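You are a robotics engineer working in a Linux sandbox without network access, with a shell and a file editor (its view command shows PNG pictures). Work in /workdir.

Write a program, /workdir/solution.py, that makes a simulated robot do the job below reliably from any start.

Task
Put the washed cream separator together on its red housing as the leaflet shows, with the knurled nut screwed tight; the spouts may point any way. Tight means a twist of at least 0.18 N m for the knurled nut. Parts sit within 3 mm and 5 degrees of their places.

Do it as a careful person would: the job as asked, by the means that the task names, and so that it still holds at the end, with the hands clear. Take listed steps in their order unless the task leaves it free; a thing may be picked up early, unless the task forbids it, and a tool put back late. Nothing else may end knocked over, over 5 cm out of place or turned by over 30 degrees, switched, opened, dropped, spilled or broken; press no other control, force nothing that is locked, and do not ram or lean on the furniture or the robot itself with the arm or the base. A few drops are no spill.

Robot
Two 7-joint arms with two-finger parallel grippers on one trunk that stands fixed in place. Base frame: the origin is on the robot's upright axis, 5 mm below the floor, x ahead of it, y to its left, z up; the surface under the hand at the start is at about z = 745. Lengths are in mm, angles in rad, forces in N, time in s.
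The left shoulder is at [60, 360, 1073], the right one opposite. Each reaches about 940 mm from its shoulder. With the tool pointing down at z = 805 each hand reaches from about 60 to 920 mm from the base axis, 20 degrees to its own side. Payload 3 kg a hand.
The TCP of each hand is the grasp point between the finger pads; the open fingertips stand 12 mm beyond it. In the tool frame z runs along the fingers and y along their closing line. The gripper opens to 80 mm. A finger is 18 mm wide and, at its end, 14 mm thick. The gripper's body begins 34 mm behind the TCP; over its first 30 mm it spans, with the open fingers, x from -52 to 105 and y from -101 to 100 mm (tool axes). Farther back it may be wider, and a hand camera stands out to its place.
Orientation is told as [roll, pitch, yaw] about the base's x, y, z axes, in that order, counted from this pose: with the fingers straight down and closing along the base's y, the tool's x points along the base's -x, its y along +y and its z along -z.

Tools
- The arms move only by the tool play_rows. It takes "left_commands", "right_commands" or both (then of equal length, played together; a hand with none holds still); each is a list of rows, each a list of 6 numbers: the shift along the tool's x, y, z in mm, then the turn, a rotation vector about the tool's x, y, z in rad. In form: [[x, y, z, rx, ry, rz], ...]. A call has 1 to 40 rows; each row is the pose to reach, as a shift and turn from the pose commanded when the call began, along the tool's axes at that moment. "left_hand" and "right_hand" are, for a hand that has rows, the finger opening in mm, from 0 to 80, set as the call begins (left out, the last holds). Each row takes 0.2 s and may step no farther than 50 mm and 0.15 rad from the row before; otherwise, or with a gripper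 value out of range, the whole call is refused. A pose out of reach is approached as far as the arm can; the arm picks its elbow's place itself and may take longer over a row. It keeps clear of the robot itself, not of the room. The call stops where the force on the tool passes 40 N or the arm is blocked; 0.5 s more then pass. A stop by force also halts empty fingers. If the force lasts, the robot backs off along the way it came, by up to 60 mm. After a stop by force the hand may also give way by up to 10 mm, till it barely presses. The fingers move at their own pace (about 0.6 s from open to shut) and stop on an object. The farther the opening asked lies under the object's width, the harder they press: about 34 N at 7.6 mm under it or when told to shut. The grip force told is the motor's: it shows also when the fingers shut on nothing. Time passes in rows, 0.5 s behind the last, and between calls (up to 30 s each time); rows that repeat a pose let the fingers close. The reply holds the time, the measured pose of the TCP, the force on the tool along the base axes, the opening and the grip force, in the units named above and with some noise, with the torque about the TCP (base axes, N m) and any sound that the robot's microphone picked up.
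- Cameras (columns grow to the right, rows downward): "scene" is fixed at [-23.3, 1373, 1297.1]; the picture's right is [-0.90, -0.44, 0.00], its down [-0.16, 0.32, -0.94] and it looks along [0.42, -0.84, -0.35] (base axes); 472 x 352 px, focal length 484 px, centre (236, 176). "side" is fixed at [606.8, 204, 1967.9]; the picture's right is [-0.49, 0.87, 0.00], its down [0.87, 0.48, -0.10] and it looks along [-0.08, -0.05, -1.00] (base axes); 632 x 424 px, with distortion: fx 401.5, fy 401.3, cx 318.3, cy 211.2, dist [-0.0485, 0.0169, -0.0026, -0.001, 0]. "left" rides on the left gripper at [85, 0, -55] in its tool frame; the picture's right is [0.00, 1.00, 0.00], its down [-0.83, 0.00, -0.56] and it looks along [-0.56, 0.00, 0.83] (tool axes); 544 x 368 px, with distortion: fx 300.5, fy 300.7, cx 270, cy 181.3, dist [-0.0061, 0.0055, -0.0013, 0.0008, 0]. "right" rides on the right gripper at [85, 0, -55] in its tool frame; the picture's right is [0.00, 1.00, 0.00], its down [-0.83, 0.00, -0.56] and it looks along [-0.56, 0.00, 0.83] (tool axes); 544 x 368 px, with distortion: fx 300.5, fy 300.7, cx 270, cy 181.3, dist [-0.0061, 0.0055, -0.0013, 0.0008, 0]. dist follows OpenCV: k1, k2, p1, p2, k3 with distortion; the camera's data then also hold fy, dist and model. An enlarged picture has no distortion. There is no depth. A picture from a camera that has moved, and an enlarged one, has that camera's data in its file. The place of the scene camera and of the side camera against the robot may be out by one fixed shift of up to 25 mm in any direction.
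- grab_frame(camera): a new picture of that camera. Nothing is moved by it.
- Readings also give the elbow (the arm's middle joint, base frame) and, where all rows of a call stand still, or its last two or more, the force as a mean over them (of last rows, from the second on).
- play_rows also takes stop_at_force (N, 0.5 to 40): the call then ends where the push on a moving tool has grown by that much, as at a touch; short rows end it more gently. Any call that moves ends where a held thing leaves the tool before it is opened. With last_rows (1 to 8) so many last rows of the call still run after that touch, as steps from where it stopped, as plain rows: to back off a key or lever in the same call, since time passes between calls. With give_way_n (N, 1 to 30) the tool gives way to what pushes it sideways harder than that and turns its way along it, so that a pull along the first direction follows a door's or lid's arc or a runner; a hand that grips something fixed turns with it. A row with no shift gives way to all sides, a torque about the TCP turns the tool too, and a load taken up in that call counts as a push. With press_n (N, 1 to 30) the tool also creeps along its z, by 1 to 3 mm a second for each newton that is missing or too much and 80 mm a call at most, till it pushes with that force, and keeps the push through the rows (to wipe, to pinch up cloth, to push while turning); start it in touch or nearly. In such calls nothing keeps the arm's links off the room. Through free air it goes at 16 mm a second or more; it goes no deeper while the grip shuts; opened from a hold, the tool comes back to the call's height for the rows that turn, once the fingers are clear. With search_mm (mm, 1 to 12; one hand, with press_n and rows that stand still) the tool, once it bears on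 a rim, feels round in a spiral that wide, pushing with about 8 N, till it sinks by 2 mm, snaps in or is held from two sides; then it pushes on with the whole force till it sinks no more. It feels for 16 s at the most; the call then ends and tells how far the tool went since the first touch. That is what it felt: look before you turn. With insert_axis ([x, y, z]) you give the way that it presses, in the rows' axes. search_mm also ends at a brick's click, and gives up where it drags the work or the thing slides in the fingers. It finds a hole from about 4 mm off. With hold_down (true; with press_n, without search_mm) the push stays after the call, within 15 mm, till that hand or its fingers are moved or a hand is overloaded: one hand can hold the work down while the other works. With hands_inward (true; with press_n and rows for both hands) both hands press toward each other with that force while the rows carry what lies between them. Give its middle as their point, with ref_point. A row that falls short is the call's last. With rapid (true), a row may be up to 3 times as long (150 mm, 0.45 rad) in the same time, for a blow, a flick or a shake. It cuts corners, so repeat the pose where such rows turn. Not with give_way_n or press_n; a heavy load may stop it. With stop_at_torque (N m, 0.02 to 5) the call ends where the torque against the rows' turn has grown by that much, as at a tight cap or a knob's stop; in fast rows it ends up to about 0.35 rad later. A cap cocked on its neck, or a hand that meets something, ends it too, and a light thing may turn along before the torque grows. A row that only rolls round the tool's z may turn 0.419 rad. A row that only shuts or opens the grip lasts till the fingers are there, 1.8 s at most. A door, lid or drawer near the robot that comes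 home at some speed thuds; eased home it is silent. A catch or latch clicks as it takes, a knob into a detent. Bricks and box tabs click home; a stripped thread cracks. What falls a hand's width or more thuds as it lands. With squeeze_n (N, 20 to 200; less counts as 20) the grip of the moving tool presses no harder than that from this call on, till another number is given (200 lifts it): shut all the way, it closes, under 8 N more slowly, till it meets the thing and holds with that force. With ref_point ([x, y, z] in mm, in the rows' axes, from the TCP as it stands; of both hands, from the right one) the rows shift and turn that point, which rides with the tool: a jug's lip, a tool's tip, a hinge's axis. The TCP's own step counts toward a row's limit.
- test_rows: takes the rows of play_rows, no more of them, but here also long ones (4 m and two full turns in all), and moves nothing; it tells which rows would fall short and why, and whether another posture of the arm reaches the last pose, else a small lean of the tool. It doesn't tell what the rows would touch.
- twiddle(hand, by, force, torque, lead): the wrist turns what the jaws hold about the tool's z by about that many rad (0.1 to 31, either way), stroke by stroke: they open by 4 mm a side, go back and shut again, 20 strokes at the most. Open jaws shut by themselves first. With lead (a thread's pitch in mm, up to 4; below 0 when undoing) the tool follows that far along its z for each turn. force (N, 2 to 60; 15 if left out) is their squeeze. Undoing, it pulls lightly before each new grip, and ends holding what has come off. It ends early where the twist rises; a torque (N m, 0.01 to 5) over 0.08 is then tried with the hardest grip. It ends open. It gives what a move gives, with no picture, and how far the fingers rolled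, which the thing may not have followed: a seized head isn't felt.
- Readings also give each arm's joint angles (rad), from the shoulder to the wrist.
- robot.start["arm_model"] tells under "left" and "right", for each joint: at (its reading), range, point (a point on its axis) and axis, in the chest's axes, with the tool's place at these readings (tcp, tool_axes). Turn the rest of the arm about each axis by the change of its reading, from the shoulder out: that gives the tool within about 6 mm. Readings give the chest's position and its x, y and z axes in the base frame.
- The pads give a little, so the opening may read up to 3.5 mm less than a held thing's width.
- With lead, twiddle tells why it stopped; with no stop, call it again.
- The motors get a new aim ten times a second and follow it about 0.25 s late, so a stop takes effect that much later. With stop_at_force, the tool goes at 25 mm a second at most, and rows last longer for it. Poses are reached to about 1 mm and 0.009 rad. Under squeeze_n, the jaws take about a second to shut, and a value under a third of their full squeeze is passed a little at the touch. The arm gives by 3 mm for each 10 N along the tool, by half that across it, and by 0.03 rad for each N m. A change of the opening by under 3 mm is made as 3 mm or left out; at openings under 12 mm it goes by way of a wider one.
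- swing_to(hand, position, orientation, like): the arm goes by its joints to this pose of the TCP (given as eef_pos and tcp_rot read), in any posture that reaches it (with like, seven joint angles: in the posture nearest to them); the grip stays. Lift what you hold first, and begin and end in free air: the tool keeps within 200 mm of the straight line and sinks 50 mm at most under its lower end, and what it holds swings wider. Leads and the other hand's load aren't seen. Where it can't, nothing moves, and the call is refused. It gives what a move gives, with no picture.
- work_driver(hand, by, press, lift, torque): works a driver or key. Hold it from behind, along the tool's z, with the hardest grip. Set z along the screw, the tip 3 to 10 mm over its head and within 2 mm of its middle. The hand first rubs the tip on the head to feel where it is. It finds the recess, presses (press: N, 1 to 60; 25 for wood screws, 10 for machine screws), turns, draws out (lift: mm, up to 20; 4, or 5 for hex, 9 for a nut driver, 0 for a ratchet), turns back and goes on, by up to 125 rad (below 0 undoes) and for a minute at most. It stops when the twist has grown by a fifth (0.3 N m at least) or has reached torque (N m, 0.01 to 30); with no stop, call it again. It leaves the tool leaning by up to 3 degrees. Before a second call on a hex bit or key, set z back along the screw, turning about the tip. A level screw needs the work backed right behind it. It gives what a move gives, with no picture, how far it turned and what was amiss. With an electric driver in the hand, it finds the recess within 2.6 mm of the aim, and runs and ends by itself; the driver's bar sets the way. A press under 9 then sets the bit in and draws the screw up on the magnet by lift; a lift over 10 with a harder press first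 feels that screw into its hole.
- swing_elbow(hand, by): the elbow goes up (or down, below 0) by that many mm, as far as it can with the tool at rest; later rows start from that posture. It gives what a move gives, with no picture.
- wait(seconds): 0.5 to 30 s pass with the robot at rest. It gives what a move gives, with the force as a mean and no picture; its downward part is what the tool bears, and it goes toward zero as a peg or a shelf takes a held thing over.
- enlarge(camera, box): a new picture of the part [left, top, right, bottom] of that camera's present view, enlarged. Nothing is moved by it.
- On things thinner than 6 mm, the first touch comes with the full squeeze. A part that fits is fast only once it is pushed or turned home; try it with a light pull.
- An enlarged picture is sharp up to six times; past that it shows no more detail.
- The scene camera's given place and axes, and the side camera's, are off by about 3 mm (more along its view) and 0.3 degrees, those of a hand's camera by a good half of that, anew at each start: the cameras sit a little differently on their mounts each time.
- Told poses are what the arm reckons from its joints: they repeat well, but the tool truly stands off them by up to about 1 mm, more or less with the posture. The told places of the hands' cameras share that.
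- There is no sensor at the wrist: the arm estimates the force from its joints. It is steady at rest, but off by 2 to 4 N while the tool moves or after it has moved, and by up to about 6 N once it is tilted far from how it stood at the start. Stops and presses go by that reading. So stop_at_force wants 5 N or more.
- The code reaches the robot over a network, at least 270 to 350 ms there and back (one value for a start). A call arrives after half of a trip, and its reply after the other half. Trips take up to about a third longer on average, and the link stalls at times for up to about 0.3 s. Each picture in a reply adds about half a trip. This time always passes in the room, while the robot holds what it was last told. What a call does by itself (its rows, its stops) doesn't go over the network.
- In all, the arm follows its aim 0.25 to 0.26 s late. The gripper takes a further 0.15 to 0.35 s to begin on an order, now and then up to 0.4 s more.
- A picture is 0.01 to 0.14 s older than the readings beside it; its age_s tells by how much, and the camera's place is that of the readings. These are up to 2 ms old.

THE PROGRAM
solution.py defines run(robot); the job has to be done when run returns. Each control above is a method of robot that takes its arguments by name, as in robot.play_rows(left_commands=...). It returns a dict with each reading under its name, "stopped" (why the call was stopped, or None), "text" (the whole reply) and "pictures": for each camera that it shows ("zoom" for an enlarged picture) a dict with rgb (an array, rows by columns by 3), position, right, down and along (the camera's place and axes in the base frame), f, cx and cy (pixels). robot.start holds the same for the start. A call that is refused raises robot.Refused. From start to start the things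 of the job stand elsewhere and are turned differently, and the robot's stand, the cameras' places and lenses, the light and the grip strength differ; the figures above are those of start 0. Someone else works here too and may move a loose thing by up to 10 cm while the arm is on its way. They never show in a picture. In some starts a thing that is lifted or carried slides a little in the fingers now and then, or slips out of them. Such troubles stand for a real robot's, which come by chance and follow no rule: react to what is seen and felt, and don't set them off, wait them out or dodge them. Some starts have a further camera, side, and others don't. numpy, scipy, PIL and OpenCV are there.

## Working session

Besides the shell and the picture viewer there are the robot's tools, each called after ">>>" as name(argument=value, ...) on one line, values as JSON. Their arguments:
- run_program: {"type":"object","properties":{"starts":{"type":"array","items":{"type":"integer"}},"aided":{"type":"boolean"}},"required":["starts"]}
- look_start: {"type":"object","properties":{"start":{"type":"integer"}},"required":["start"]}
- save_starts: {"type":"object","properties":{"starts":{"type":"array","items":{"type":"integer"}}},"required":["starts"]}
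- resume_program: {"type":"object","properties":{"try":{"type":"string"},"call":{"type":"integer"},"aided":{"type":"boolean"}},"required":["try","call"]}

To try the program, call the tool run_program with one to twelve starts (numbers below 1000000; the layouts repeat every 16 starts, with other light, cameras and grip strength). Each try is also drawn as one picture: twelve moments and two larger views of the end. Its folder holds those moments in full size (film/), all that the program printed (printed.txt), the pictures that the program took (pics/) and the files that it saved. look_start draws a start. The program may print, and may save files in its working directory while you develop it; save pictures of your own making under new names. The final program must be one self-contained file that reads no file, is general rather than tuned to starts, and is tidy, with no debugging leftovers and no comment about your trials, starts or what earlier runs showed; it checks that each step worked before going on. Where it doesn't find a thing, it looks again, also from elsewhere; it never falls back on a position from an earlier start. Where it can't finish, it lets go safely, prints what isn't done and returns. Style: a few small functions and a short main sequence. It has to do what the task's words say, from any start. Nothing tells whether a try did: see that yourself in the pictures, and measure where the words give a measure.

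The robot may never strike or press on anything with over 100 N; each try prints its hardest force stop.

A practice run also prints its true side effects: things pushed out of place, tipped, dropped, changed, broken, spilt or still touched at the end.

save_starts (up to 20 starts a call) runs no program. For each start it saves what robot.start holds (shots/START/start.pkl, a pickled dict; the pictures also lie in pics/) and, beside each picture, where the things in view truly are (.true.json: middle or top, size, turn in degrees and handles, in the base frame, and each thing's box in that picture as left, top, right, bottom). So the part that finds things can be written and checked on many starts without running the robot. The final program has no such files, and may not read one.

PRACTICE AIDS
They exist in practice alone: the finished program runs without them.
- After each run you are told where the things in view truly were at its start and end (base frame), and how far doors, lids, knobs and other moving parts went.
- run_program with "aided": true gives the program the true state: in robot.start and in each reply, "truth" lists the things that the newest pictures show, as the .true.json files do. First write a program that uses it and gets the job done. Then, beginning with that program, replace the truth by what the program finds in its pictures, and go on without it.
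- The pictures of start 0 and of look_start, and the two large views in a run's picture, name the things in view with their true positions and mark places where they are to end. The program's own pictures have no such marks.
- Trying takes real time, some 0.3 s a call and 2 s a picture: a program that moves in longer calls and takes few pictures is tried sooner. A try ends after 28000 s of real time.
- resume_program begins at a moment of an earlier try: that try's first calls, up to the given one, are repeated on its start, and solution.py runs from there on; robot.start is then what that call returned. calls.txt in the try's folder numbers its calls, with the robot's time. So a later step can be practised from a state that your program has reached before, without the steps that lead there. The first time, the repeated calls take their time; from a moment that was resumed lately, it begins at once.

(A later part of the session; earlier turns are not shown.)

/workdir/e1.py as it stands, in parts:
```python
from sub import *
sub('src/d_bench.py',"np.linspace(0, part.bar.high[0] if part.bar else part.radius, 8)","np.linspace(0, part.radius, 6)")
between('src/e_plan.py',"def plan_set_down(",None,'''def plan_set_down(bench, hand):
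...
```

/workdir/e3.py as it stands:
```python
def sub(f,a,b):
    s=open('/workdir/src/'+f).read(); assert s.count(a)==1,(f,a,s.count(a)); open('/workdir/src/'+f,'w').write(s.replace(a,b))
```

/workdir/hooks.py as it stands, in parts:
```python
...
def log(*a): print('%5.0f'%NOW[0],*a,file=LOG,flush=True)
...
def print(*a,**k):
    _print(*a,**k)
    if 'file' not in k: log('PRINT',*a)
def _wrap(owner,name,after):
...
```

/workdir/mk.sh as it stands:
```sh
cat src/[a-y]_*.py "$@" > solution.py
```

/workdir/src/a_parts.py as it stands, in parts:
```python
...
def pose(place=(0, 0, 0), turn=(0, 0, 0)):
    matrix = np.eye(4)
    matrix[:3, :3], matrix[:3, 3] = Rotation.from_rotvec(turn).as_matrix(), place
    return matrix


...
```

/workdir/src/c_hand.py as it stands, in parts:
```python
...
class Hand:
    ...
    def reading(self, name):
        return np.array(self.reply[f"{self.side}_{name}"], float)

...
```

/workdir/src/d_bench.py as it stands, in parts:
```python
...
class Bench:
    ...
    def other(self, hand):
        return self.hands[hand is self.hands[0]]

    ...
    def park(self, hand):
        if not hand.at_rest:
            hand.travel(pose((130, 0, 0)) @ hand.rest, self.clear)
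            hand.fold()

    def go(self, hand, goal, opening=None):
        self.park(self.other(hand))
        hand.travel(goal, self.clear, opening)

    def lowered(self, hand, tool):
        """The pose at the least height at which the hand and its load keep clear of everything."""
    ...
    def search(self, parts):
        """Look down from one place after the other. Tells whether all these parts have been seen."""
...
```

```bash
cd /workdir && grep -E "PLAN|RELAY|TWIST|PRINT|SEAT .* False|fold" runs/060_start414/log.txt | cut -c1-150; sed -n '/PLAN milk tank/,$p' runs/060_start414/log.txt | cut -c1-170 | awk '!s[$2]++ || $2!~/^v/ || /check_seat/' | head -75
```

```text
   29   fold left took 1.7 None [-0.2 -0.2  0.3] [-0.  -0.8 -0.1  2.6 -0.   1.3 -0.1]
   59 PLAN bowl base [ 379.1 -201.7] ('right', 'cost 0.29', 'rolls 0.00 0.00', 'lean 0.00')
   93 PLAN rubber ring [719.7 -52.9] ('right', 'cost 3.35', 'rolls -0.05 -0.06', 'lean 0.25')
  134 PLAN cone disc [ 493.1 -332. ] ('right', 'cost 0.26', 'rolls -0.50 0.00', 'lean 0.00')
  167 PLAN cone disc [ 388.7 -528.2] ('right', 'cost 0.04', 'rolls 0.00 0.00', 'lean 0.00')
  205 PLAN cone disc [ 437.9 -615. ] ('right', 'cost 0.20', 'rolls -0.50 0.00', 'lean 0.00')
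  247 PLAN cone disc [ 479.  -713.1] ('right', 'cost 0.24', 'rolls 0.00 0.00', 'lean 0.00')
  290 PLAN necked disc [ 629.  -111.5] ('left', 'cost 3.81', 'rolls -1.75 0.00', 'lean 0.40')
  296   fold right took 1.6 None [-0.1  0.1  0.6] [-0.1 -0.7 -0.2  2.5 -0.1  1.3 -0.2]
  334 PLAN bowl hood [341.3 167.6] ('left', 'cost 0.24', 'rolls 0.00 0.00', 'lean 0.00')
  374 PLAN knurled nut [ 719.9 -202.8] ('right', 'cost 5.34', 'rolls -0.25 0.00', 'lean 0.00')
  379   fold left took 2.3 None [-0.2  0.2 -0.1] [-0.  -0.8 -0.1  2.6 -0.   1.3 -0.1]
  576 TWIST 0.4700000000000001
  593   fold left took 2.0 None [-0.8  0.1 -0.5] [-0.  -0.8 -0.1  2.6 -0.1  1.3 -0.1]
  593 PLAN skim milk spout [ 637.3 -343.4] ('right', 'cost 0.30', 'rolls 0.41 -0.11', 'lean 0.00')
  646 PLAN cream spout [ 555.6 -549.9] ('right', 'cost 0.35', 'rolls 0.67 -0.59', 'lean 0.00')
  697 PLAN float chamber [359.6 -36.4] ('left', 'cost 0.40', 'rolls 0.14 -0.08', 'lean 0.00')
  702   fold right took 1.8 None [ 0.1 -0.6  0.2] [-0.1 -0.7 -0.2  2.5 -0.1  1.3 -0.2]
  741 PLAN float [287.7 352.2] ('left', 'cost 2.46', 'rolls 0.00 -0.75', 'lean 0.30')
  783 PLAN milk tank [607.1 219.3] ('left', 'cost 0.24', 'rolls 0.06 0.10', 'lean 0.24')
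  839 SEAT milk tank False cpu 81
  839 PRINT milk tank: it does not show on its seat
  843 SEAT milk tank False cpu 82
  846 SEAT milk tank False cpu 83
  851 SEAT milk tank False cpu 83
  851 PLAN milk tank [ 539.4 -160.2] ('right', 'cost 0.39', 'rolls -0.18 -0.18', 'lean 0.30')
  857   fold left took 4.9 None [-0.1  0.6  0.4] [-0.  -0.8 -0.1  2.6 -0.   1.3 -0.1]
  904   fold right took 2.4 None [ 0.3  0.5 -0.3] [-0.1 -0.7 -0.2  2.5 -0.1  1.3 -0.2]
  911 SEAT float False cpu 92
  915 SEAT float False cpu 94
  921 SEAT float False cpu 95
  921 PLAN float [ 537.4 -160.8] ('right', 'cost 0.46', 'rolls -0.00 -0.00', 'lean 0.10')
  927   fold left took 1.8 None [-0.1 -0.3  0.1] [-0.  -0.8 -0.1  2.6 -0.1  1.3 -0.1]
  969   fold right took 1.6 None [ 0.  -0.4  0.4] [-0.1 -0.7 -0.2  2.5 -0.1  1.3 -0.2]
  975 SEAT float chamber False cpu 102
  980 SEAT float chamber False cpu 104
  985 SEAT float chamber False cpu 106
  985 PLAN float chamber [ 534.6 -160.7] ('right', 'cost 0.43', 'rolls 0.14 0.40', 'lean 0.11')
  992   fold left took 1.9 None [-0.2 -0.2  0. ] [-0.  -0.8 -0.1  2.6 -0.   1.3 -0.1]
 1027   fold right took 1.7 None [-0.2 -0.4 -0.2] [-0.1 -0.7 -0.2  2.5 -0.2  1.3 -0.2]
 1038   fold left took 1.8 None [-0.1 -0.1  0.2] [-0.  -0.8 -0.1  2.6 -0.   1.3 -0.1]
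 1043 PLAN float chamber [350. -25.] ('left', 'cost 0.39', 'rolls 0.13 -0.08', 'lean 0.00')
 1049   fold right took 1.7 None [-0.4 -0.1  0.5] [-0.1 -0.7 -0.2  2.5 -0.1  1.3 -0.2]
 1089 PLAN float [ 450. -650.] ('right', 'cost 0.18', 'rolls 0.00 0.00', 'lean 0.00')
 1094   fold left took 1.8 None [-0.2  0.5  0.5] [-0.  -0.8 -0.1  2.6 -0.   1.3 -0.1]
 1133 PLAN milk tank [ 450. -400.] ('right', 'cost 0.03', 'rolls 0.24 0.05', 'lean 0.24')
 1184 PRINT The separator is put together.
 1187   fold right took 1.7 None [0.2 0.1 0.3] [-0.1 -0.7 -0.2  2.5 -0.2  1.3 -0.2]
  783 PLAN milk tank [607.1 219.3] ('left', 'cost 0.24', 'rolls 0.06 0.10', 'lean 0.24')
  787   v108 follow_rim<measure_stack float chamber [ 533.  -160.1  920.3] tilt 0.0 d [-1.4 -0.9 -0.1] q 1.00 op 80.0
  791   v109 approach<take milk tank [607.5 218.8 744.5] tilt 0.0 d [ 0.4 -0.4  2.8] q 0.85 op 36.0
  798   feel left -0.2 [-0.2  0.2  0.4]  [-0.6  0.2  1.9]
  806   v110 look_at_load<take milk tank [604.2 219.8 766.2] tilt 0.4 d [-3.  -0.7  0.8] q 0.82 op 3.4
  815   v111 look_at_load<line_up milk tank [ 532.3 -160.4  983. ] tilt 0.1 d [ 0.1 -0.1 -0.4] q 0.91 op 3.4
  823   feel left 0.2 [ 0.1  0.2 -0. ]  [ 0.9 -1.9 -0.7]
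  823   v112 look_at_load<line_up milk tank [ 533.6 -159.2  966.3] tilt 0.1 d [-0.1  0.2  0.1] q 0.85 op 3.4
  829   feel left 0.2 [-0.6 -0.7 -0.2]  [ 1.3 -0.5 -0.4]
  829   v113 look_at_load<enter_rim milk tank [ 532.7 -160.2  960.2] tilt 0.1 d [-0.1  0.2  0.2] q 0.83 op 3.4
  829 ENTER milk tank True 0.5
  832   feel left 0.1 [-0.3  0.2  0.1]  [ 1.  -1.1 -0.9]
  832   v114 look_at_load<lower_on_seat milk tank [ 533.8 -158.8  957.8] tilt 0.1 d [ 0.  0. -0.] q 0.84 op 3.4
  839   v115 check_seat<bring milk tank [ 539.1 -158.8  960.6] tilt 5.8 d [6.2 1.3 4.3] q 0.75 op 36.4
  839   v115 check_seat<bring milk tank [ 539.5 -159.7  959.9] tilt 6.2 d [ 6.5  0.3 -2.4] q 0.88 op 36.4
  839 SEAT milk tank False cpu 81
  839 PRINT milk tank: it does not show on its seat
  843   v116 check_seat<inspect_seat milk tank [ 539.8 -159.1  959.3] tilt 6.0 d [6.8 1.  3.1] q 0.91 op 80.0
  843   v116 check_seat<inspect_seat milk tank [ 539.8 -158.9  959.5] tilt 6.0 d [ 6.8  1.1 -2.8] q 0.92 op 80.0
  843 SEAT milk tank False cpu 82
  846   v117 check_seat<inspect_seat milk tank [ 539.3 -160.2  959.6] tilt 6.1 d [ 6.3 -0.1  3.3] q 0.93 op 80.0
  846   v117 check_seat<inspect_seat milk tank [ 539.4 -160.2  959.4] tilt 6.0 d [ 6.4 -0.1 -2.9] q 0.94 op 80.0
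  846 SEAT milk tank False cpu 83
  851   v118 check_seat<inspect_seat milk tank [ 540.4 -158.5  959.4] tilt 5.8 d [7.4 1.5 3.1] q 0.94 op 80.0
  851   v118 check_seat<inspect_seat milk tank [ 540.2 -158.5  959.5] tilt 5.9 d [ 7.2  1.6 -2.8] q 0.94 op 80.0
  851 SEAT milk tank False cpu 83
  851 PLAN milk tank [ 539.4 -160.2] ('right', 'cost 0.39', 'rolls -0.18 -0.18', 'lean 0.30')
  857   fold left took 4.9 None [-0.1  0.6  0.4] [-0.  -0.8 -0.1  2.6 -0.   1.3 -0.1]
  864   v119 approach<take milk tank [ 541.  -159.9  961.7] tilt 6.0 d [1.6 0.2 2.2] q 0.91 op 36.3
  873   feel left 0.6 [ 0.1 -0.5  0.9]  [-0.2  1.1  1.5]
  880   v120 look_at_load<take milk tank [ 538.1 -160.7  984.1] tilt 5.9 d [-2.9 -0.8  0.7] q 0.80 op 2.7
  880   v121 look_at_load<free_hand milk tank [ 538.3 -160.6  984. ] tilt 5.8 d [ 0.2  0.1 -0.1] q 0.78 op 2.7
  893   v122 look_at_load<set_down milk tank [ 448.6 -401.1  766.4] tilt 0.1 d [-0.2 -0.1  0.1] q 0.86 op 2.7
  896   feel left 1.4 [ 0.3 -0.   1.4]  [-1.3  0.1  0.9]
  904   fold right took 2.4 None [ 0.3  0.5 -0.3] [-0.1 -0.7 -0.2  2.5 -0.1  1.3 -0.2]
  911   v123 check_seat<inspect_seat float [ 537.9 -160.8  932.6] tilt 5.7 d [ 4.9 -0.8  2.3] q 0.70 op 80.0
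  911   v123 check_seat<inspect_seat float [ 537.3 -160.4  932.9] tilt 6.8 d [ 4.3 -0.3 -3.4] q 0.71 op 80.0
  911 SEAT float False cpu 92
  915   v124 check_seat<inspect_seat float [ 538.6 -160.9  932.9] tilt 3.9 d [ 5.6 -0.9  2.6] q 0.69 op 80.0
  915   v124 check_seat<inspect_seat float [ 537.4 -160.8  933.3] tilt 5.5 d [ 4.5 -0.7 -2.9] q 0.71 op 80.0
  915 SEAT float False cpu 94
  921   v125 check_seat<inspect_seat float [ 537.7 -160.8  932.6] tilt 5.7 d [ 4.7 -0.8  2.3] q 0.83 op 80.0
  921   v125 check_seat<inspect_seat float [ 537.7 -160.9  932.5] tilt 5.7 d [ 4.7 -0.8 -3.7] q 0.83 op 80.0
  921 SEAT float False cpu 95
  921 PLAN float [ 537.4 -160.8] ('right', 'cost 0.46', 'rolls -0.00 -0.00', 'lean 0.10')
  927   fold left took 1.8 None [-0.1 -0.3  0.1] [-0.  -0.8 -0.1  2.6 -0.1  1.3 -0.1]
  932   v126 approach<take float [ 538.7 -160.6  934.6] tilt 5.5 d [1.3 0.1 1.2] q 0.85 op 20.7
  939   feel left -0.5 [ 0.1 -0.3 -0.3]  [ 0.3 -0.8  1.2]
  946   v127 look_at_load<take float [ 537.7 -160.4  956.7] tilt 6.4 d [-0.4 -0.   0.6] q 0.97 op 12.8
  946   v128 look_at_load<free_hand float [ 537.6 -160.4  956.7] tilt 6.6 d [-0.1 -0.   0.1] q 0.98 op 12.8
  958   v129 look_at_load<set_down float [ 450.7 -650.5  765.5] tilt 0.2 d [ 0.  -0.1  0.1] q 0.96 op 12.8
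  962   feel left 1.2 [-0.3  0.3  1.3]  [1.2 0.5 3. ]
  969   fold right took 1.6 None [ 0.  -0.4  0.4] [-0.1 -0.7 -0.2  2.5 -0.1  1.3 -0.2]
  975   v130 check_seat<inspect_seat float chamber [ 534.8 -160.2  923.8] tilt 6.3 d [0.3 0.7 3.5] q 0.89 op 80.0
  975   v130 check_seat<inspect_seat float chamber [ 534.7 -160.2  923.9] tilt 6.4 d [ 0.3  0.7 -2.4] q 0.89 op 80.0
  975 SEAT float chamber False cpu 102
  980   v131 check_seat<inspect_seat float chamber [ 534.7 -160.7  924. ] tilt 6.3 d [0.2 0.1 3.8] q 0.87 op 80.0
  980   v131 check_seat<inspect_seat float chamber [ 534.6 -160.7  924.1] tilt 6.3 d [ 0.1  0.2 -2.2] q 0.87 op 80.0
  980 SEAT float chamber False cpu 104
  985   v132 check_seat<inspect_seat float chamber [ 535.5 -159.9  923.8] tilt 6.0 d [1.  1.  3.5] q 0.89 op 80.0
  985   v132 check_seat<inspect_seat float chamber [ 535.5 -159.9  923.8] tilt 6.0 d [ 1.   1.  -2.5] q 0.89 op 80.0
  985 SEAT float chamber False cpu 106
  985 PLAN float chamber [ 534.6 -160.7] ('right', 'cost 0.43', 'rolls 0.14 0.40', 'lean 0.11')
  992   fold left took 1.9 None [-0.2 -0.2  0. ] [-0.  -0.8 -0.1  2.6 -0.   1.3 -0.1]
  997   v133 approach<take float chamber [ 535.7 -161.   925.7] tilt 6.3 d [ 1.1 -0.3  1.6] q 0.94 op 13.7
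 1003   feel left -0.4 [ 0.6 -0.5  0.1]  [-0.9  0.4  0.7]
 1007   v134 look_at_load<take float chamber [ 536.3 -162.   948.8] tilt 5.2 d [ 0.3 -0.7  0.8] q 0.98 op 3.0
 1007   v135 look_at_load<free_hand float chamber [ 536.3 -162.   948.6] tilt 5.2 d [-0.  0. -0.] q 1.00 op 3.0
 1015   v136 look_at_load<set_down float chamber [350.2 -25.3 767.1] tilt 0.2 d [ 0.1  0.1 -0.1] q 0.97 op 3.0
 1018   feel left 0.9 [0.8 0.2 0.9]  [-0.5  0.7  3.3]
 1027   fold right took 1.7 None [-0.2 -0.4 -0.2] [-0.1 -0.7 -0.2  2.5 -0.2  1.3 -0.2]
 1033   v137 check_seat<inspect_seat cream spout [ 534.3 -160.5  881.8] tilt 0.6 d [-0.5  0.4 -0.4] q 0.97 op 80.0
 1033 SEAT cream spout True cpu 110
 1038   fold left took 1.8 None [-0.1 -0.1  0.2] [-0.  -0.8 -0.1  2.6 -0.   1.3 -0.1]
 1043 SCAN (np.float64(497.0), np.float64(-66.8)) 3 cpu 111
```

```bash
cd /workdir && python3 - <<'E'
from e3 import sub
sub('d_bench.py','''        self.park(self.other(hand))
''','''        self.park(self.other(hand))
        if abs(hand.reading("joint angles")[2]) > 0.8:  # the elbow has drifted to the side
            self.park(hand)
''')
E
cat >> hooks.py <<'E'
_wrap(Bench,'go',lambda r,b,h,*a:log('  GO',h.side,h.pose[:3,3],h.reading('joint angles')))
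_wrap(G,'let_go',lambda r,h:log('  LETGO',h.side,h.pose[:3,3],h.reading('joint angles')))
E
sh mk.sh hooks.py && python3 -c "import solution"
```

```text
(no output)
```

>>> run_program(starts=[401,414,430], aided=true)

```text
start 401: the program ran to its end; ended at 876 s after 494 calls; force stops 0; side effects: none; picture: runs/061_start401/film.png
truly, at the start (base frame, mm): bowl base middle [305.0, 0.0, 786.0], turned -92.0 degrees; rubber ring middle [689.0, 99.0, 757.0], turned -109.0 degrees; cone disc middle [400.0, -112.0, 753.0], turned 55.0 degrees; cone disc middle [288.0, -156.0, 753.0], turned -45.0 degrees; cone disc middle [335.0, -322.0, 753.0], turned -84.0 degrees; cone disc middle [342.0, -448.0, 753.0], turned -12.0 degrees; necked disc middle [574.0, -74.0, 760.0], turned 95.0 degrees; bowl hood middle [292.0, 378.0, 775.0], turned 102.0 degrees; skim milk spout middle [539.0, -226.0, 762.0], turned -92.0 degrees; cream spout middle [512.0, -446.0, 766.0], turned 149.0 degrees; float chamber middle [292.0, 175.0, 765.0], turned 29.0 degrees; float middle [301.0, 478.0, 758.0], turned -28.0 degrees; milk tank middle [500.0, 400.0, 802.0], turned -95.0 degrees; knurled nut middle [363.0, -221.0, 749.0], turned -106.0 degrees; leaflet middle [769.0, -288.0, 876.0], turned -94.0 degrees; ring rest middle [689.0, 99.0, 749.0], turned -19.0 degrees
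truly, at the end (base frame, mm): bowl base middle [468.0, 16.0, 879.0], turned 119.0 degrees; rubber ring middle [468.0, 16.0, 844.0], turned 83.0 degrees; cone disc middle [468.0, 16.0, 855.0], turned -117.0 degrees; cone disc middle [468.0, 16.0, 861.0], turned 166.0 degrees; cone disc middle [468.0, 16.0, 867.0], turned 150.0 degrees; cone disc middle [468.0, 16.0, 873.0], turned -99.0 degrees; necked disc middle [468.0, 16.0, 886.0], turned -117.0 degrees; bowl hood middle [469.0, 16.0, 878.0], turned -91.0 degrees; skim milk spout middle [484.0, -25.0, 870.0], turned -70.0 degrees; cream spout middle [426.0, 8.0, 904.0], turned -170.0 degrees; float chamber middle [470.0, 16.0, 941.0], turned 71.0 degrees; float middle [468.0, 18.0, 944.0], turned -69.0 degrees; milk tank middle [469.0, 16.0, 1014.0], turned -153.0 degrees; knurled nut middle [468.0, 16.0, 915.0], turned 99.0 degrees
The separator is put together.

start 414: the program ran to its end; ended at 270 s after 137 calls; force stops 0; side effects: none; picture: runs/061_start414/film.png
truly, at the start (base frame, mm): bowl base middle [380.0, -204.0, 788.0], turned 90.0 degrees; rubber ring middle [721.0, -52.0, 759.0], turned -72.0 degrees; cone disc middle [493.0, -333.0, 755.0], turned -26.0 degrees; cone disc middle [478.0, -712.0, 755.0], turned 66.0 degrees; cone disc middle [388.0, -528.0, 755.0], turned 94.0 degrees; cone disc middle [437.0, -615.0, 755.0], turned 138.0 degrees; necked disc middle [632.0, -111.0, 762.0], turned 5.0 degrees; bowl hood middle [344.0, 172.0, 777.0], turned -40.0 degrees; skim milk spout middle [642.0, -389.0, 764.0], turned -83.0 degrees; cream spout middle [550.0, -507.0, 768.0], turned 97.0 degrees; float chamber middle [360.0, -38.0, 767.0], turned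 -81.0 degrees; float middle [292.0, 353.0, 760.0], turned 73.0 degrees; milk tank middle [610.0, 220.0, 804.0], turned -16.0 degrees; knurled nut middle [720.0, -196.0, 751.0], turned 178.0 degrees; ring rest middle [721.0, -52.0, 751.0], turned 18.0 degrees
truly, at the end (base frame, mm): bowl base middle [422.0, -326.0, 769.0], turned -27.0 degrees; rubber ring middle [721.0, -52.0, 759.0], turned -72.0 degrees; cone disc middle [496.0, -336.0, 755.0], turned -26.0 degrees; cone disc middle [478.0, -712.0, 755.0], turned 66.0 degrees; cone disc middle [388.0, -528.0, 755.0], turned 94.0 degrees; cone disc middle [437.0, -615.0, 755.0], turned 138.0 degrees; necked disc middle [632.0, -111.0, 762.0], turned 5.0 degrees; bowl hood middle [344.0, 172.0, 777.0], turned -40.0 degrees; skim milk spout middle [642.0, -389.0, 764.0], turned -83.0 degrees; cream spout middle [550.0, -507.0, 768.0], turned 97.0 degrees; float chamber middle [360.0, -38.0, 767.0], turned -81.0 degrees; float middle [292.0, 353.0, 760.0], turned 73.0 degrees; milk tank middle [610.0, 220.0, 804.0], turned -16.0 degrees; knurled nut middle [720.0, -196.0, 751.0], turned 178.0 degrees
bowl base: stopped in row 7 (right hand): the held thing left the tool; the commanded pose is now the measured one
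bowl base: it is nowhere to be seen standing on the table
Stopped: the bowl base could not be put in its place. Not put on: bowl base, rubber ring, cone disc, cone disc, cone disc, cone disc, necked disc, bowl hood, knurled nut, skim milk spout, cream spout, float chamber, float, milk tank

start 430: the program ran to its end; ended at 855 s after 473 calls; force stops 0; side effects: none; picture: runs/061_start430/film.png
truly, at the start (base frame, mm): bowl base middle [380.0, -204.0, 788.0], turned 90.0 degrees; rubber ring middle [721.0, -52.0, 759.0], turned -72.0 degrees; cone disc middle [493.0, -334.0, 755.0], turned -26.0 degrees; cone disc middle [478.0, -712.0, 755.0], turned 66.0 degrees; cone disc middle [388.0, -528.0, 755.0], turned 94.0 degrees; cone disc middle [437.0, -615.0, 755.0], turned 138.0 degrees; necked disc middle [632.0, -111.0, 762.0], turned 5.0 degrees; bowl hood middle [344.0, 172.0, 777.0], turned -40.0 degrees; skim milk spout middle [642.0, -389.0, 764.0], turned -83.0 degrees; cream spout middle [550.0, -507.0, 768.0], turned 97.0 degrees; float chamber middle [360.0, -38.0, 767.0], turned -81.0 degrees; float middle [292.0, 353.0, 760.0], turned 73.0 degrees; milk tank middle [610.0, 220.0, 804.0], turned -16.0 degrees; knurled nut middle [720.0, -196.0, 751.0], turned 178.0 degrees; ring rest middle [721.0, -52.0, 751.0], turned 18.0 degrees; leaflet middle [850.0, -471.0, 878.0], turned -87.0 degrees
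truly, at the end (base frame, mm): bowl base middle [535.0, -160.0, 881.0], turned -141.0 degrees; rubber ring middle [535.0, -160.0, 846.0], turned 58.0 degrees; cone disc middle [535.0, -161.0, 857.0], turned 101.0 degrees; cone disc middle [535.0, -160.0, 875.0], turned -93.0 degrees; cone disc middle [535.0, -161.0, 863.0], turned -79.0 degrees; necked disc middle [535.0, -161.0, 888.0], turned -124.0 degrees; skim milk spout middle [576.0, -178.0, 872.0], turned -23.0 degrees; cream spout middle [498.0, -184.0, 906.0], turned -148.0 degrees; float chamber middle [536.0, -160.0, 943.0], turned -89.0 degrees; float middle [535.0, -158.0, 946.0], turned 27.0 degrees; milk tank middle [536.0, -160.0, 1016.0], turned -50.0 degrees; knurled nut middle [535.0, -160.0, 917.0], turned -77.0 degrees
skim milk spout: stopped in row 17 (right hand): the held thing left the tool; the commanded pose is now the measured one
The separator is put together.
```

```bash
cd /workdir && for s in 401 414; do echo == $s; sed -n '/PLAN bowl hood/,$p' runs/061_start$s/log.txt | grep -E "PLAN|RELAY|TWIST|PRINT|TROUBLE|fold|GO" | cut -c1-120; done
```

```text
== 401
  360 PLAN bowl hood [291.5 378.7] ('left', 'cost 2.30', 'rolls 0.00 0.00', 'lean 0.20')
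  364   fold right took 1.9 None [-0.1 -0.2  0. ] [ 0.  -0.8  0.1  2.6  0.1  1.3  0.1]
  371   GO left [292.7 379.  848.2] [-1.1 -1.2  1.5  3.   1.3  1.3 -0.8]
  409   LETGO left [471.9  12.8 965.1] [-1.2 -1.1  1.6  2.   1.   1.5 -0.7]
  409 PLAN knurled nut [ 362.3 -220.2] ('right', 'cost 0.90', 'rolls 0.00 0.00', 'lean 0.00')
  413   fold left took 3.4 None [ 0.  -0.1  0.3] [-0.  -0.8 -0.1  2.6 -0.   1.3 -0.1]
  420   GO right [ 363.1 -219.4  798.4] [ 0.2  0.1  0.2  2.9 -0.2  0.1  0.2]
  460   LETGO right [468.2  15.2 984.8] [ 0.5  0.1  0.2  2.2 -0.   0.9  1.5]
  465   GO right [470.6  13.3 972.2] [ 0.4  0.1  0.3  2.2 -0.1  0.8  0. ]
  632 TWIST 0.41000000000000003
  649   fold left took 1.9 None [-0.1 -0.3 -0.4] [-0.  -0.8 -0.1  2.6 -0.   1.3 -0.1]
  649 PLAN skim milk spout [ 540.8 -182.6] ('right', 'cost 0.20', 'rolls -0.11 -0.10', 'lean 0.00')
  658   GO right [ 560.3 -235.4  825.6] [ 0.2  0.3  0.1  2.3 -0.1  0.5 -0.1]
  691   LETGO right [507.5 -26.1 945.1] [ 0.4  0.2  0.3  2.2 -0.1  0.8 -0. ]
  691 PLAN cream spout [ 549.2 -468.8] ('right', 'cost 0.20', 'rolls -0.14 0.10', 'lean 0.00')
  697   GO right [ 547.7 -412.3  834.6] [-0.   0.3 -0.1  2.4  0.   0.4 -0.2]
  740   LETGO right [431.1  58.2 983.5] [ 0.5  0.1  0.3  2.1 -0.1  0.9  0.1]
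  740 PLAN float chamber [291.6 175.1] ('left', 'cost 0.41', 'rolls -0.87 -0.11', 'lean 0.00')
  745   fold right took 1.7 None [-0.7  0.2  0.4] [ 0.  -0.8  0.1  2.6  0.1  1.3  0.1]
  750   GO left [346.6 184.  832.7] [ 0.5 -0.   0.   2.9 -0.   0.2 -0.9]
  784   LETGO left [ 504.8   59.3 1021.9] [ 0.5  0.   0.   2.2  0.   0.9 -0.1]
  784 PLAN float [300.5 479.1] ('left', 'cost 1.58', 'rolls -0.50 0.00', 'lean 0.20')
  789   GO left [302.1 479.9 818.6] [-0.  -0.1 -0.5  3.  -0.3  0.4 -0.2]
  823   LETGO left [ 472.3   13.1 1017.5] [ 0.6  0.1  0.1  2.  -0.   1.2  0. ]
  823 PLAN milk tank [499.8 400.2] ('left', 'cost 0.13', 'rolls 0.27 0.05', 'lean 0.24')
  826   GO left [ 514.6  111.5 1066.5] [ 0.5 -0.1 -0.1  2.2  0.3  1.1 -0.1]
  830   GO left [441.5 487.8 907.9] [ 0.1 -0.2 -0.5  2.7  0.3  0.5 -0.1]
  870   LETGO left [ 515.2  119.  1129.6] [ 0.5 -0.1 -0.1  2.1  0.2  1.2 -0.1]
  870 PRINT The separator is put together.
  874   fold left took 1.8 None [-0.4  0.   0. ] [-0.  -0.8 -0.1  2.6 -0.1  1.3 -0.1]
== 414
```

```bash
cd /workdir && for d in runs/0[2-6]*; do if grep -q "left the tool" $d/printed.txt 2>/dev/null; then n=$(wc -l < $d/calls.txt); echo "$(basename $d) $(grep 'left the tool' $d/printed.txt | sed 's/: stopped in row / r/; s/ (.*//' | tr '\n' ',') => $(tail -1 $d/printed.txt | cut -c1-40)"; fi; done
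```

```text
020_start10 bowl base r4,cone disc r7,cream spout r6, => Stopped: the milk tank could not be put 
020_start11 knurled nut r12, => Stopped: the knurled nut could not be pu
020_start15 cream spout r7, => The separator is put together.
020_start4 cone disc r6,cone disc r3, => Stopped: the cone disc could not be put 
021_start10 cream spout r12, => The separator is put together.
021_start11 bowl base r11, => Stopped: the bowl base could not be put 
021_start4 bowl base r12, => The separator is put together.
022_start19 cone disc r6, => The separator is put together.
022_start20 bowl hood r6, => The separator is put together.
022_start28 knurled nut r6, => The separator is put together.
024_start31 cream spout r7, => The separator is put together.
024_start33 float r7, => The separator is put together.
028_start20 knurled nut r4, => Stopped: the knurled nut could not be pu
028_start43 cream spout r10, => The separator is put together.
029_start20 cone disc r11,cream spout r19, => The separator is put together.
029_start43 cone disc r8,knurled nut r9,skim milk spout r6, => The separator is put together.
032_start49 cream spout r6, => The separator is put together.
032_start52 cone disc r12,cone disc r12, => Stopped: the cone disc could not be put 
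033_start56 cone disc r8, => The separator is put together.
033_start58 cone disc r7, => The separator is put together.
033_start59 cone disc r9, => Stopped: the cone disc could not be put 
033_start60 cone disc r13, => The separator is put together.
034_start100 cone disc r17,cone disc r22, => Stopped: the cone disc could not be put 
034_start101 necked disc r6, => The separator is put together.
034_start102 cone disc r6, => The separator is put together.
034_start103 cone disc r6,cone disc r5, => The separator is put together.
035_start210 rubber ring r7, => Stopped: the rubber ring could not be pu
035_start214 cone disc r18,knurled nut r9, => Stopped: the knurled nut could not be pu
042_start7 bowl base r7,cone disc r9, => Stopped: the bowl hood could not be put 
045_start303 cone disc r11, => Stopped: the cone disc could not be put 
045_start308 cone disc r8, => The separator is put together.
045_start311 bowl base r6, => The separator is put together.
053_start401 bowl base r5, => The separator is put together.
053_start402 cone disc r6,cone disc r7, => The separator is put together.
053_start409 cream spout r9, => The separator is put together.
053_start411 necked disc r7, => The separator is put together.
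054_start419 cone disc r4, => The separator is put together.
061_start414 bowl base r7, => Stopped: the bowl base could not be put 
061_start430 skim milk spout r17, => The separator is put together.
```

View /workdir/runs/061_start414/film.png

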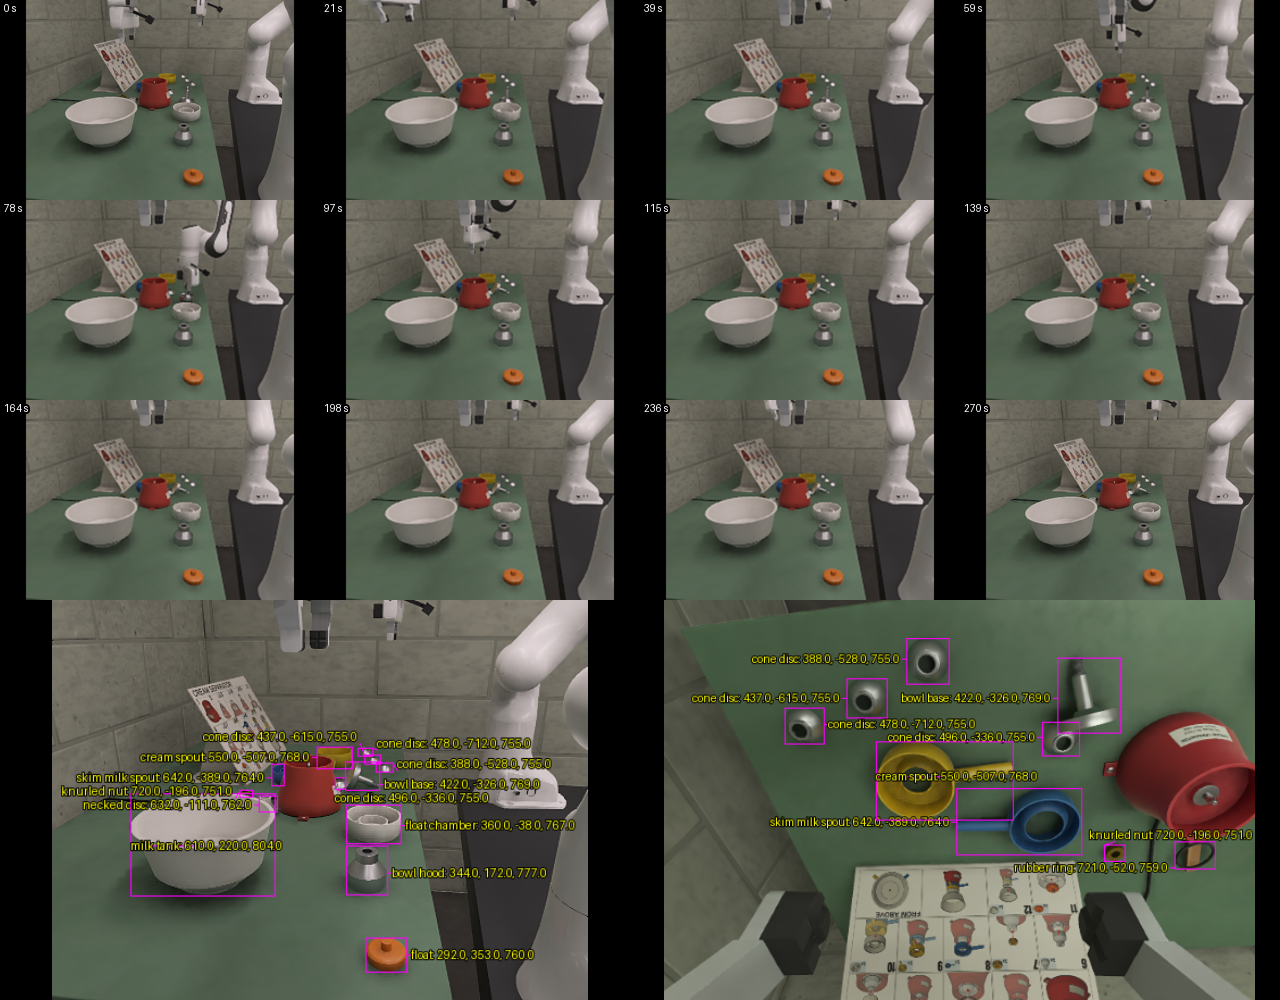

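```bash
cd /workdir && python3 - <<'E'
import glob,re,numpy as np
def v(l): return np.array(re.search(r'\[([^\]]*)\]',l).group(1).split(),float)
np.set_printoptions(precision=1,suppress=True)
for f in sorted(glob.glob('runs/0[3-6]*/log.txt')):
    L=open(f).read().split('\n'); o={}
    for l in L:
        if 'PLAN float [' in l and 'lean' in l: o['lean']=re.search(r"lean ([\d.]+)",l).group(1); o['h']=l.split("('")[1][:1]
        if 'line_up housing' in l: o['hou']=v(l)
        if 'follow_rim<line_up float chamber' in l and 'low' not in o: o['ch']=v(l)
        if 'lower_on_seat float [' in l: o['low']=v(l); o['tilt']=re.search(r'tilt ([\d.]+)',l).group(1)
        if 'check_seat<bring float [' in l: o['seat']=v(l)
    if 'seat' in o and 'ch' in o and 'hou' in o:
        print(f[5:-8],o['h'],o['lean'],'ch-hou',(o['ch']-o['hou'])[:2],'low-ch',o['low']-o['ch'],'tilt',o['tilt'],'seat-low',o['seat']-o['low'],'| r_ch %.1f r_hou %.1f'%(np.hypot(*(o['seat']-o['ch'])[:2]),np.hypot(*(o['seat']-o['hou'])[:2])))
E
```

```text
032_start40 l 0.00 ch-hou [-0.3  0. ] low-ch [ 0.2  0.1 11.4] tilt 0.8 seat-low [ 0.2 -0.3 -1.6] | r_ch 0.4 r_hou 0.2
032_start41 l 0.00 ch-hou [0.1 1. ] low-ch [-1.2 -0.1 11.7] tilt 0.9 seat-low [-0.3  0.6 -1.3] | r_ch 1.6 r_hou 2.1
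032_start45 l 0.00 ch-hou [-0.9  0.4] low-ch [-0.1 -0.7 11.8] tilt 0.3 seat-low [ 0.5 -0.2 -2.4] | r_ch 1.0 r_hou 0.7
032_start46 l 0.20 ch-hou [-0.7 -0.1] low-ch [-0.6  0.1 11.4] tilt 0.9 seat-low [-0.3  0.2 -1.8] | r_ch 0.9 r_hou 1.6
032_start47 l 0.10 ch-hou [-1.2  0. ] low-ch [ 0.5  1.  11.3] tilt 1.6 seat-low [ 0.6 -0.7 -1.7] | r_ch 1.1 r_hou 0.3
032_start48 l 0.00 ch-hou [-0.7  0.5] low-ch [-0.1 -0.8 11.5] tilt 0.5 seat-low [-0.5  0.8 -1.9] | r_ch 0.6 r_hou 1.4
032_start49 l 0.20 ch-hou [ 0.  -1.7] low-ch [ 0.3 -0.3 11.4] tilt 0.8 seat-low [-0.6 -0.3 -1.7] | r_ch 0.7 r_hou 2.3
032_start50 l 0.00 ch-hou [-1.8 -1.6] low-ch [ 0.1 -0.4  9.9] tilt 0.8 seat-low [ 0.7 -0.9 -0.1] | r_ch 1.5 r_hou 3.1
032_start53 l 0.10 ch-hou [-1.4 -0.1] low-ch [-0.1  0.  12. ] tilt 0.7 seat-low [ 0.1 -0.1 -2. ] | r_ch 0.1 r_hou 1.4
032_start54 l 0.10 ch-hou [-0.2 -1.8] low-ch [ 0.3  0.3 11.1] tilt 0.9 seat-low [ 0.4  0.2 -1.5] | r_ch 0.9 r_hou 1.4
033_start51 r 0.10 ch-hou [-0.2  0.5] low-ch [ 0.1 -0.5 11.7] tilt 0.9 seat-low [ 0.5  0.  -1.5] | r_ch 0.8 r_hou 0.4
033_start55 l 0.10 ch-hou [0.8 0. ] low-ch [-0.9  0.6 12.4] tilt 1.3 seat-low [ 2.1 -1.7 -2.3] | r_ch 1.6 r_hou 2.3
033_start56 l 0.00 ch-hou [ 0.2 -0.2] low-ch [-0.4 -0.6 11.3] tilt 0.4 seat-low [ 0.1  1.1 -1.4] | r_ch 0.6 r_hou 0.3
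033_start57 l 0.00 ch-hou [ 0.2 -2. ] low-ch [-1.6  0.6 12. ] tilt 1.5 seat-low [ 0.   0.8 -1.8] | r_ch 2.1 r_hou 1.5
033_start58 l 0.10 ch-hou [-0.9 -0.7] low-ch [ 0.1  0.1 12.3] tilt 0.9 seat-low [ 0.7  0.7 -2.1] | r_ch 1.1 r_hou 0.1
033_start60 l 0.10 ch-hou [-0.1 -0.5] low-ch [-0.6  0.5 11.5] tilt 1.0 seat-low [ 1.  -0.5 -2.3] | r_ch 0.4 r_hou 0.6
033_start61 l 0.00 ch-hou [-1.4 -0.6] low-ch [ 0.1  1.  11.9] tilt 0.4 seat-low [ 0.8 -0.7 -2.6] | r_ch 0.9 r_hou 0.6
033_start62 l 0.20 ch-hou [ 1.3 -0.7] low-ch [-0.5 -0.1 11.5] tilt 0.3 seat-low [ 0.7  0.9 -2.2] | r_ch 0.8 r_hou 1.5
033_start63 l 0.10 ch-hou [-0.4 -0.9] low-ch [ 2.4 -0.6 10.5] tilt 0.6 seat-low [-2.7  0.  -0.5] | r_ch 0.7 r_hou 1.7
033_start65 l 0.20 ch-hou [-1.7  1.3] low-ch [ 0.2  0.4 11.3] tilt 0.6 seat-low [ 0.4  0.  -2.2] | r_ch 0.7 r_hou 2.0
033_start66 l 0.00 ch-hou [-0.9  0.2] low-ch [-1.2 -0.9 11.3] tilt 2.0 seat-low [ 0.3  0.5 -1.5] | r_ch 1.0 r_hou 1.8
042_start12 l 0.10 ch-hou [-1.3  1. ] low-ch [ 0.5  0.7 11.3] tilt 1.4 seat-low [ 0.9 -0.6 -1.5] | r_ch 1.4 r_hou 1.1
042_start2 l 0.00 ch-hou [ 0.3 -0.4] low-ch [-0.9  0.4 12.2] tilt 1.2 seat-low [-0.1  0.  -2.6] | r_ch 1.1 r_hou 0.7
052_start305 l 0.20 ch-hou [ 0.4 -1.3] low-ch [-1.1 -0.3 11.9] tilt 0.5 seat-low [ 0.3 -1.  -2.7] | r_ch 1.5 r_hou 2.6
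052_start307 r 0.10 ch-hou [-0.1  0.7] low-ch [ 0.4 -0.3 10.9] tilt 0.7 seat-low [-0.1 -0.1 -0.6] | r_ch 0.5 r_hou 0.4
060_start400 l 0.00 ch-hou [0.3 0. ] low-ch [-0.2  1.1 10.8] tilt 1.5 seat-low [-0.3 -0.4 -0.3] | r_ch 0.9 r_hou 0.7
060_start412 l 0.10 ch-hou [-0.3 -0.1] low-ch [ 0.   1.3 10.9] tilt 0.7 seat-low [ 0.8 -0.2 -1.3] | r_ch 1.4 r_hou 1.1
060_start414 r 0.00 ch-hou [-1.   0.9] low-ch [ 0.2 -0.7 12. ] tilt 0.8 seat-low [ 0.5  0.5 -1.4] | r_ch 0.7 r_hou 0.8
061_start401 l 0.20 ch-hou [0.4 0.7] low-ch [ 0.  -0.1 12. ] tilt 0.2 seat-low [-0.8  0.8 -2.7] | r_ch 1.1 r_hou 1.5
061_start430 l 0.20 ch-hou [ 0.8 -1.1] low-ch [ 0.6  0.8 11.9] tilt 0.4 seat-low [-1.1  0.6 -2.5] | r_ch 1.5 r_hou 0.4
```

```bash
cd /workdir && sh mk.sh && awk 'length>120' solution.py | wc -l && python3 -c "import solution" && grep -c -E "open\(|pickle|truth|LOG" solution.py; mkdir -p old/src9 && cp src/*.py old/src9/ && diff -r old/src8 old/src9 | grep '^[<>]'
```

```text
0
0
<            [(8.2, 12), (16, 12), (16.2, 0)], [Grip(0, 9, 6.5, 31.5, 46)], YELLOW)
>            [(8.2, 12), (16, 12), (16.2, 0)], [Grip(0, 9, 6.5, 31.5, 46, lean=0.5)], YELLOW)
>     def at_rest(self):
>         return np.linalg.norm(self.aim - self.rest) < 12
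> 
>     @property
>         if not self.at_rest:
>             raise Trouble(f"the {self.side} hand did not come to rest")
<         self.play([self.aim] * 3, opening)
>         """Set the fingers. If a jolt halts them and the hand has kept its place, they are told once more."""
>         start = self.pose
>         try:
>             self.play([self.aim] * 3, opening)
>         except Trouble:
>             if np.linalg.norm(self.pose - start) > 4:
>                 raise
>             self.play([self.aim] * 3, opening)
<         if np.linalg.norm(hand.aim - hand.rest) > 12:
>         if not hand.at_rest:
>         if abs(hand.reading("joint angles")[2]) > 0.8:  # the elbow has drifted to the side
>             self.park(hand)
<     return strain + 0.25 * hand.roll(tool) ** 2 + 3 * max(0, 1 - room / 25) ** 2 + dip
>     by_other_hand = apart(tool, bench.other(hand).rest) < 250
>     return strain + 0.25 * hand.roll(tool) ** 2 + 3 * max(0, 1 - room / 25) ** 2 + dip + 5 * by_other_hand
<     part, hand.load = hand.load.part, None
>     part = hand.load.part
>     hand.load = None
>     for hand in bench.hands:    # a resting hand has to leave the other one room round the stack
>         hand.rest[1, 3] = hand.sign * max(hand.sign * hand.rest[1, 3], hand.sign * bench.rim.at[1, 3] + 330)
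```

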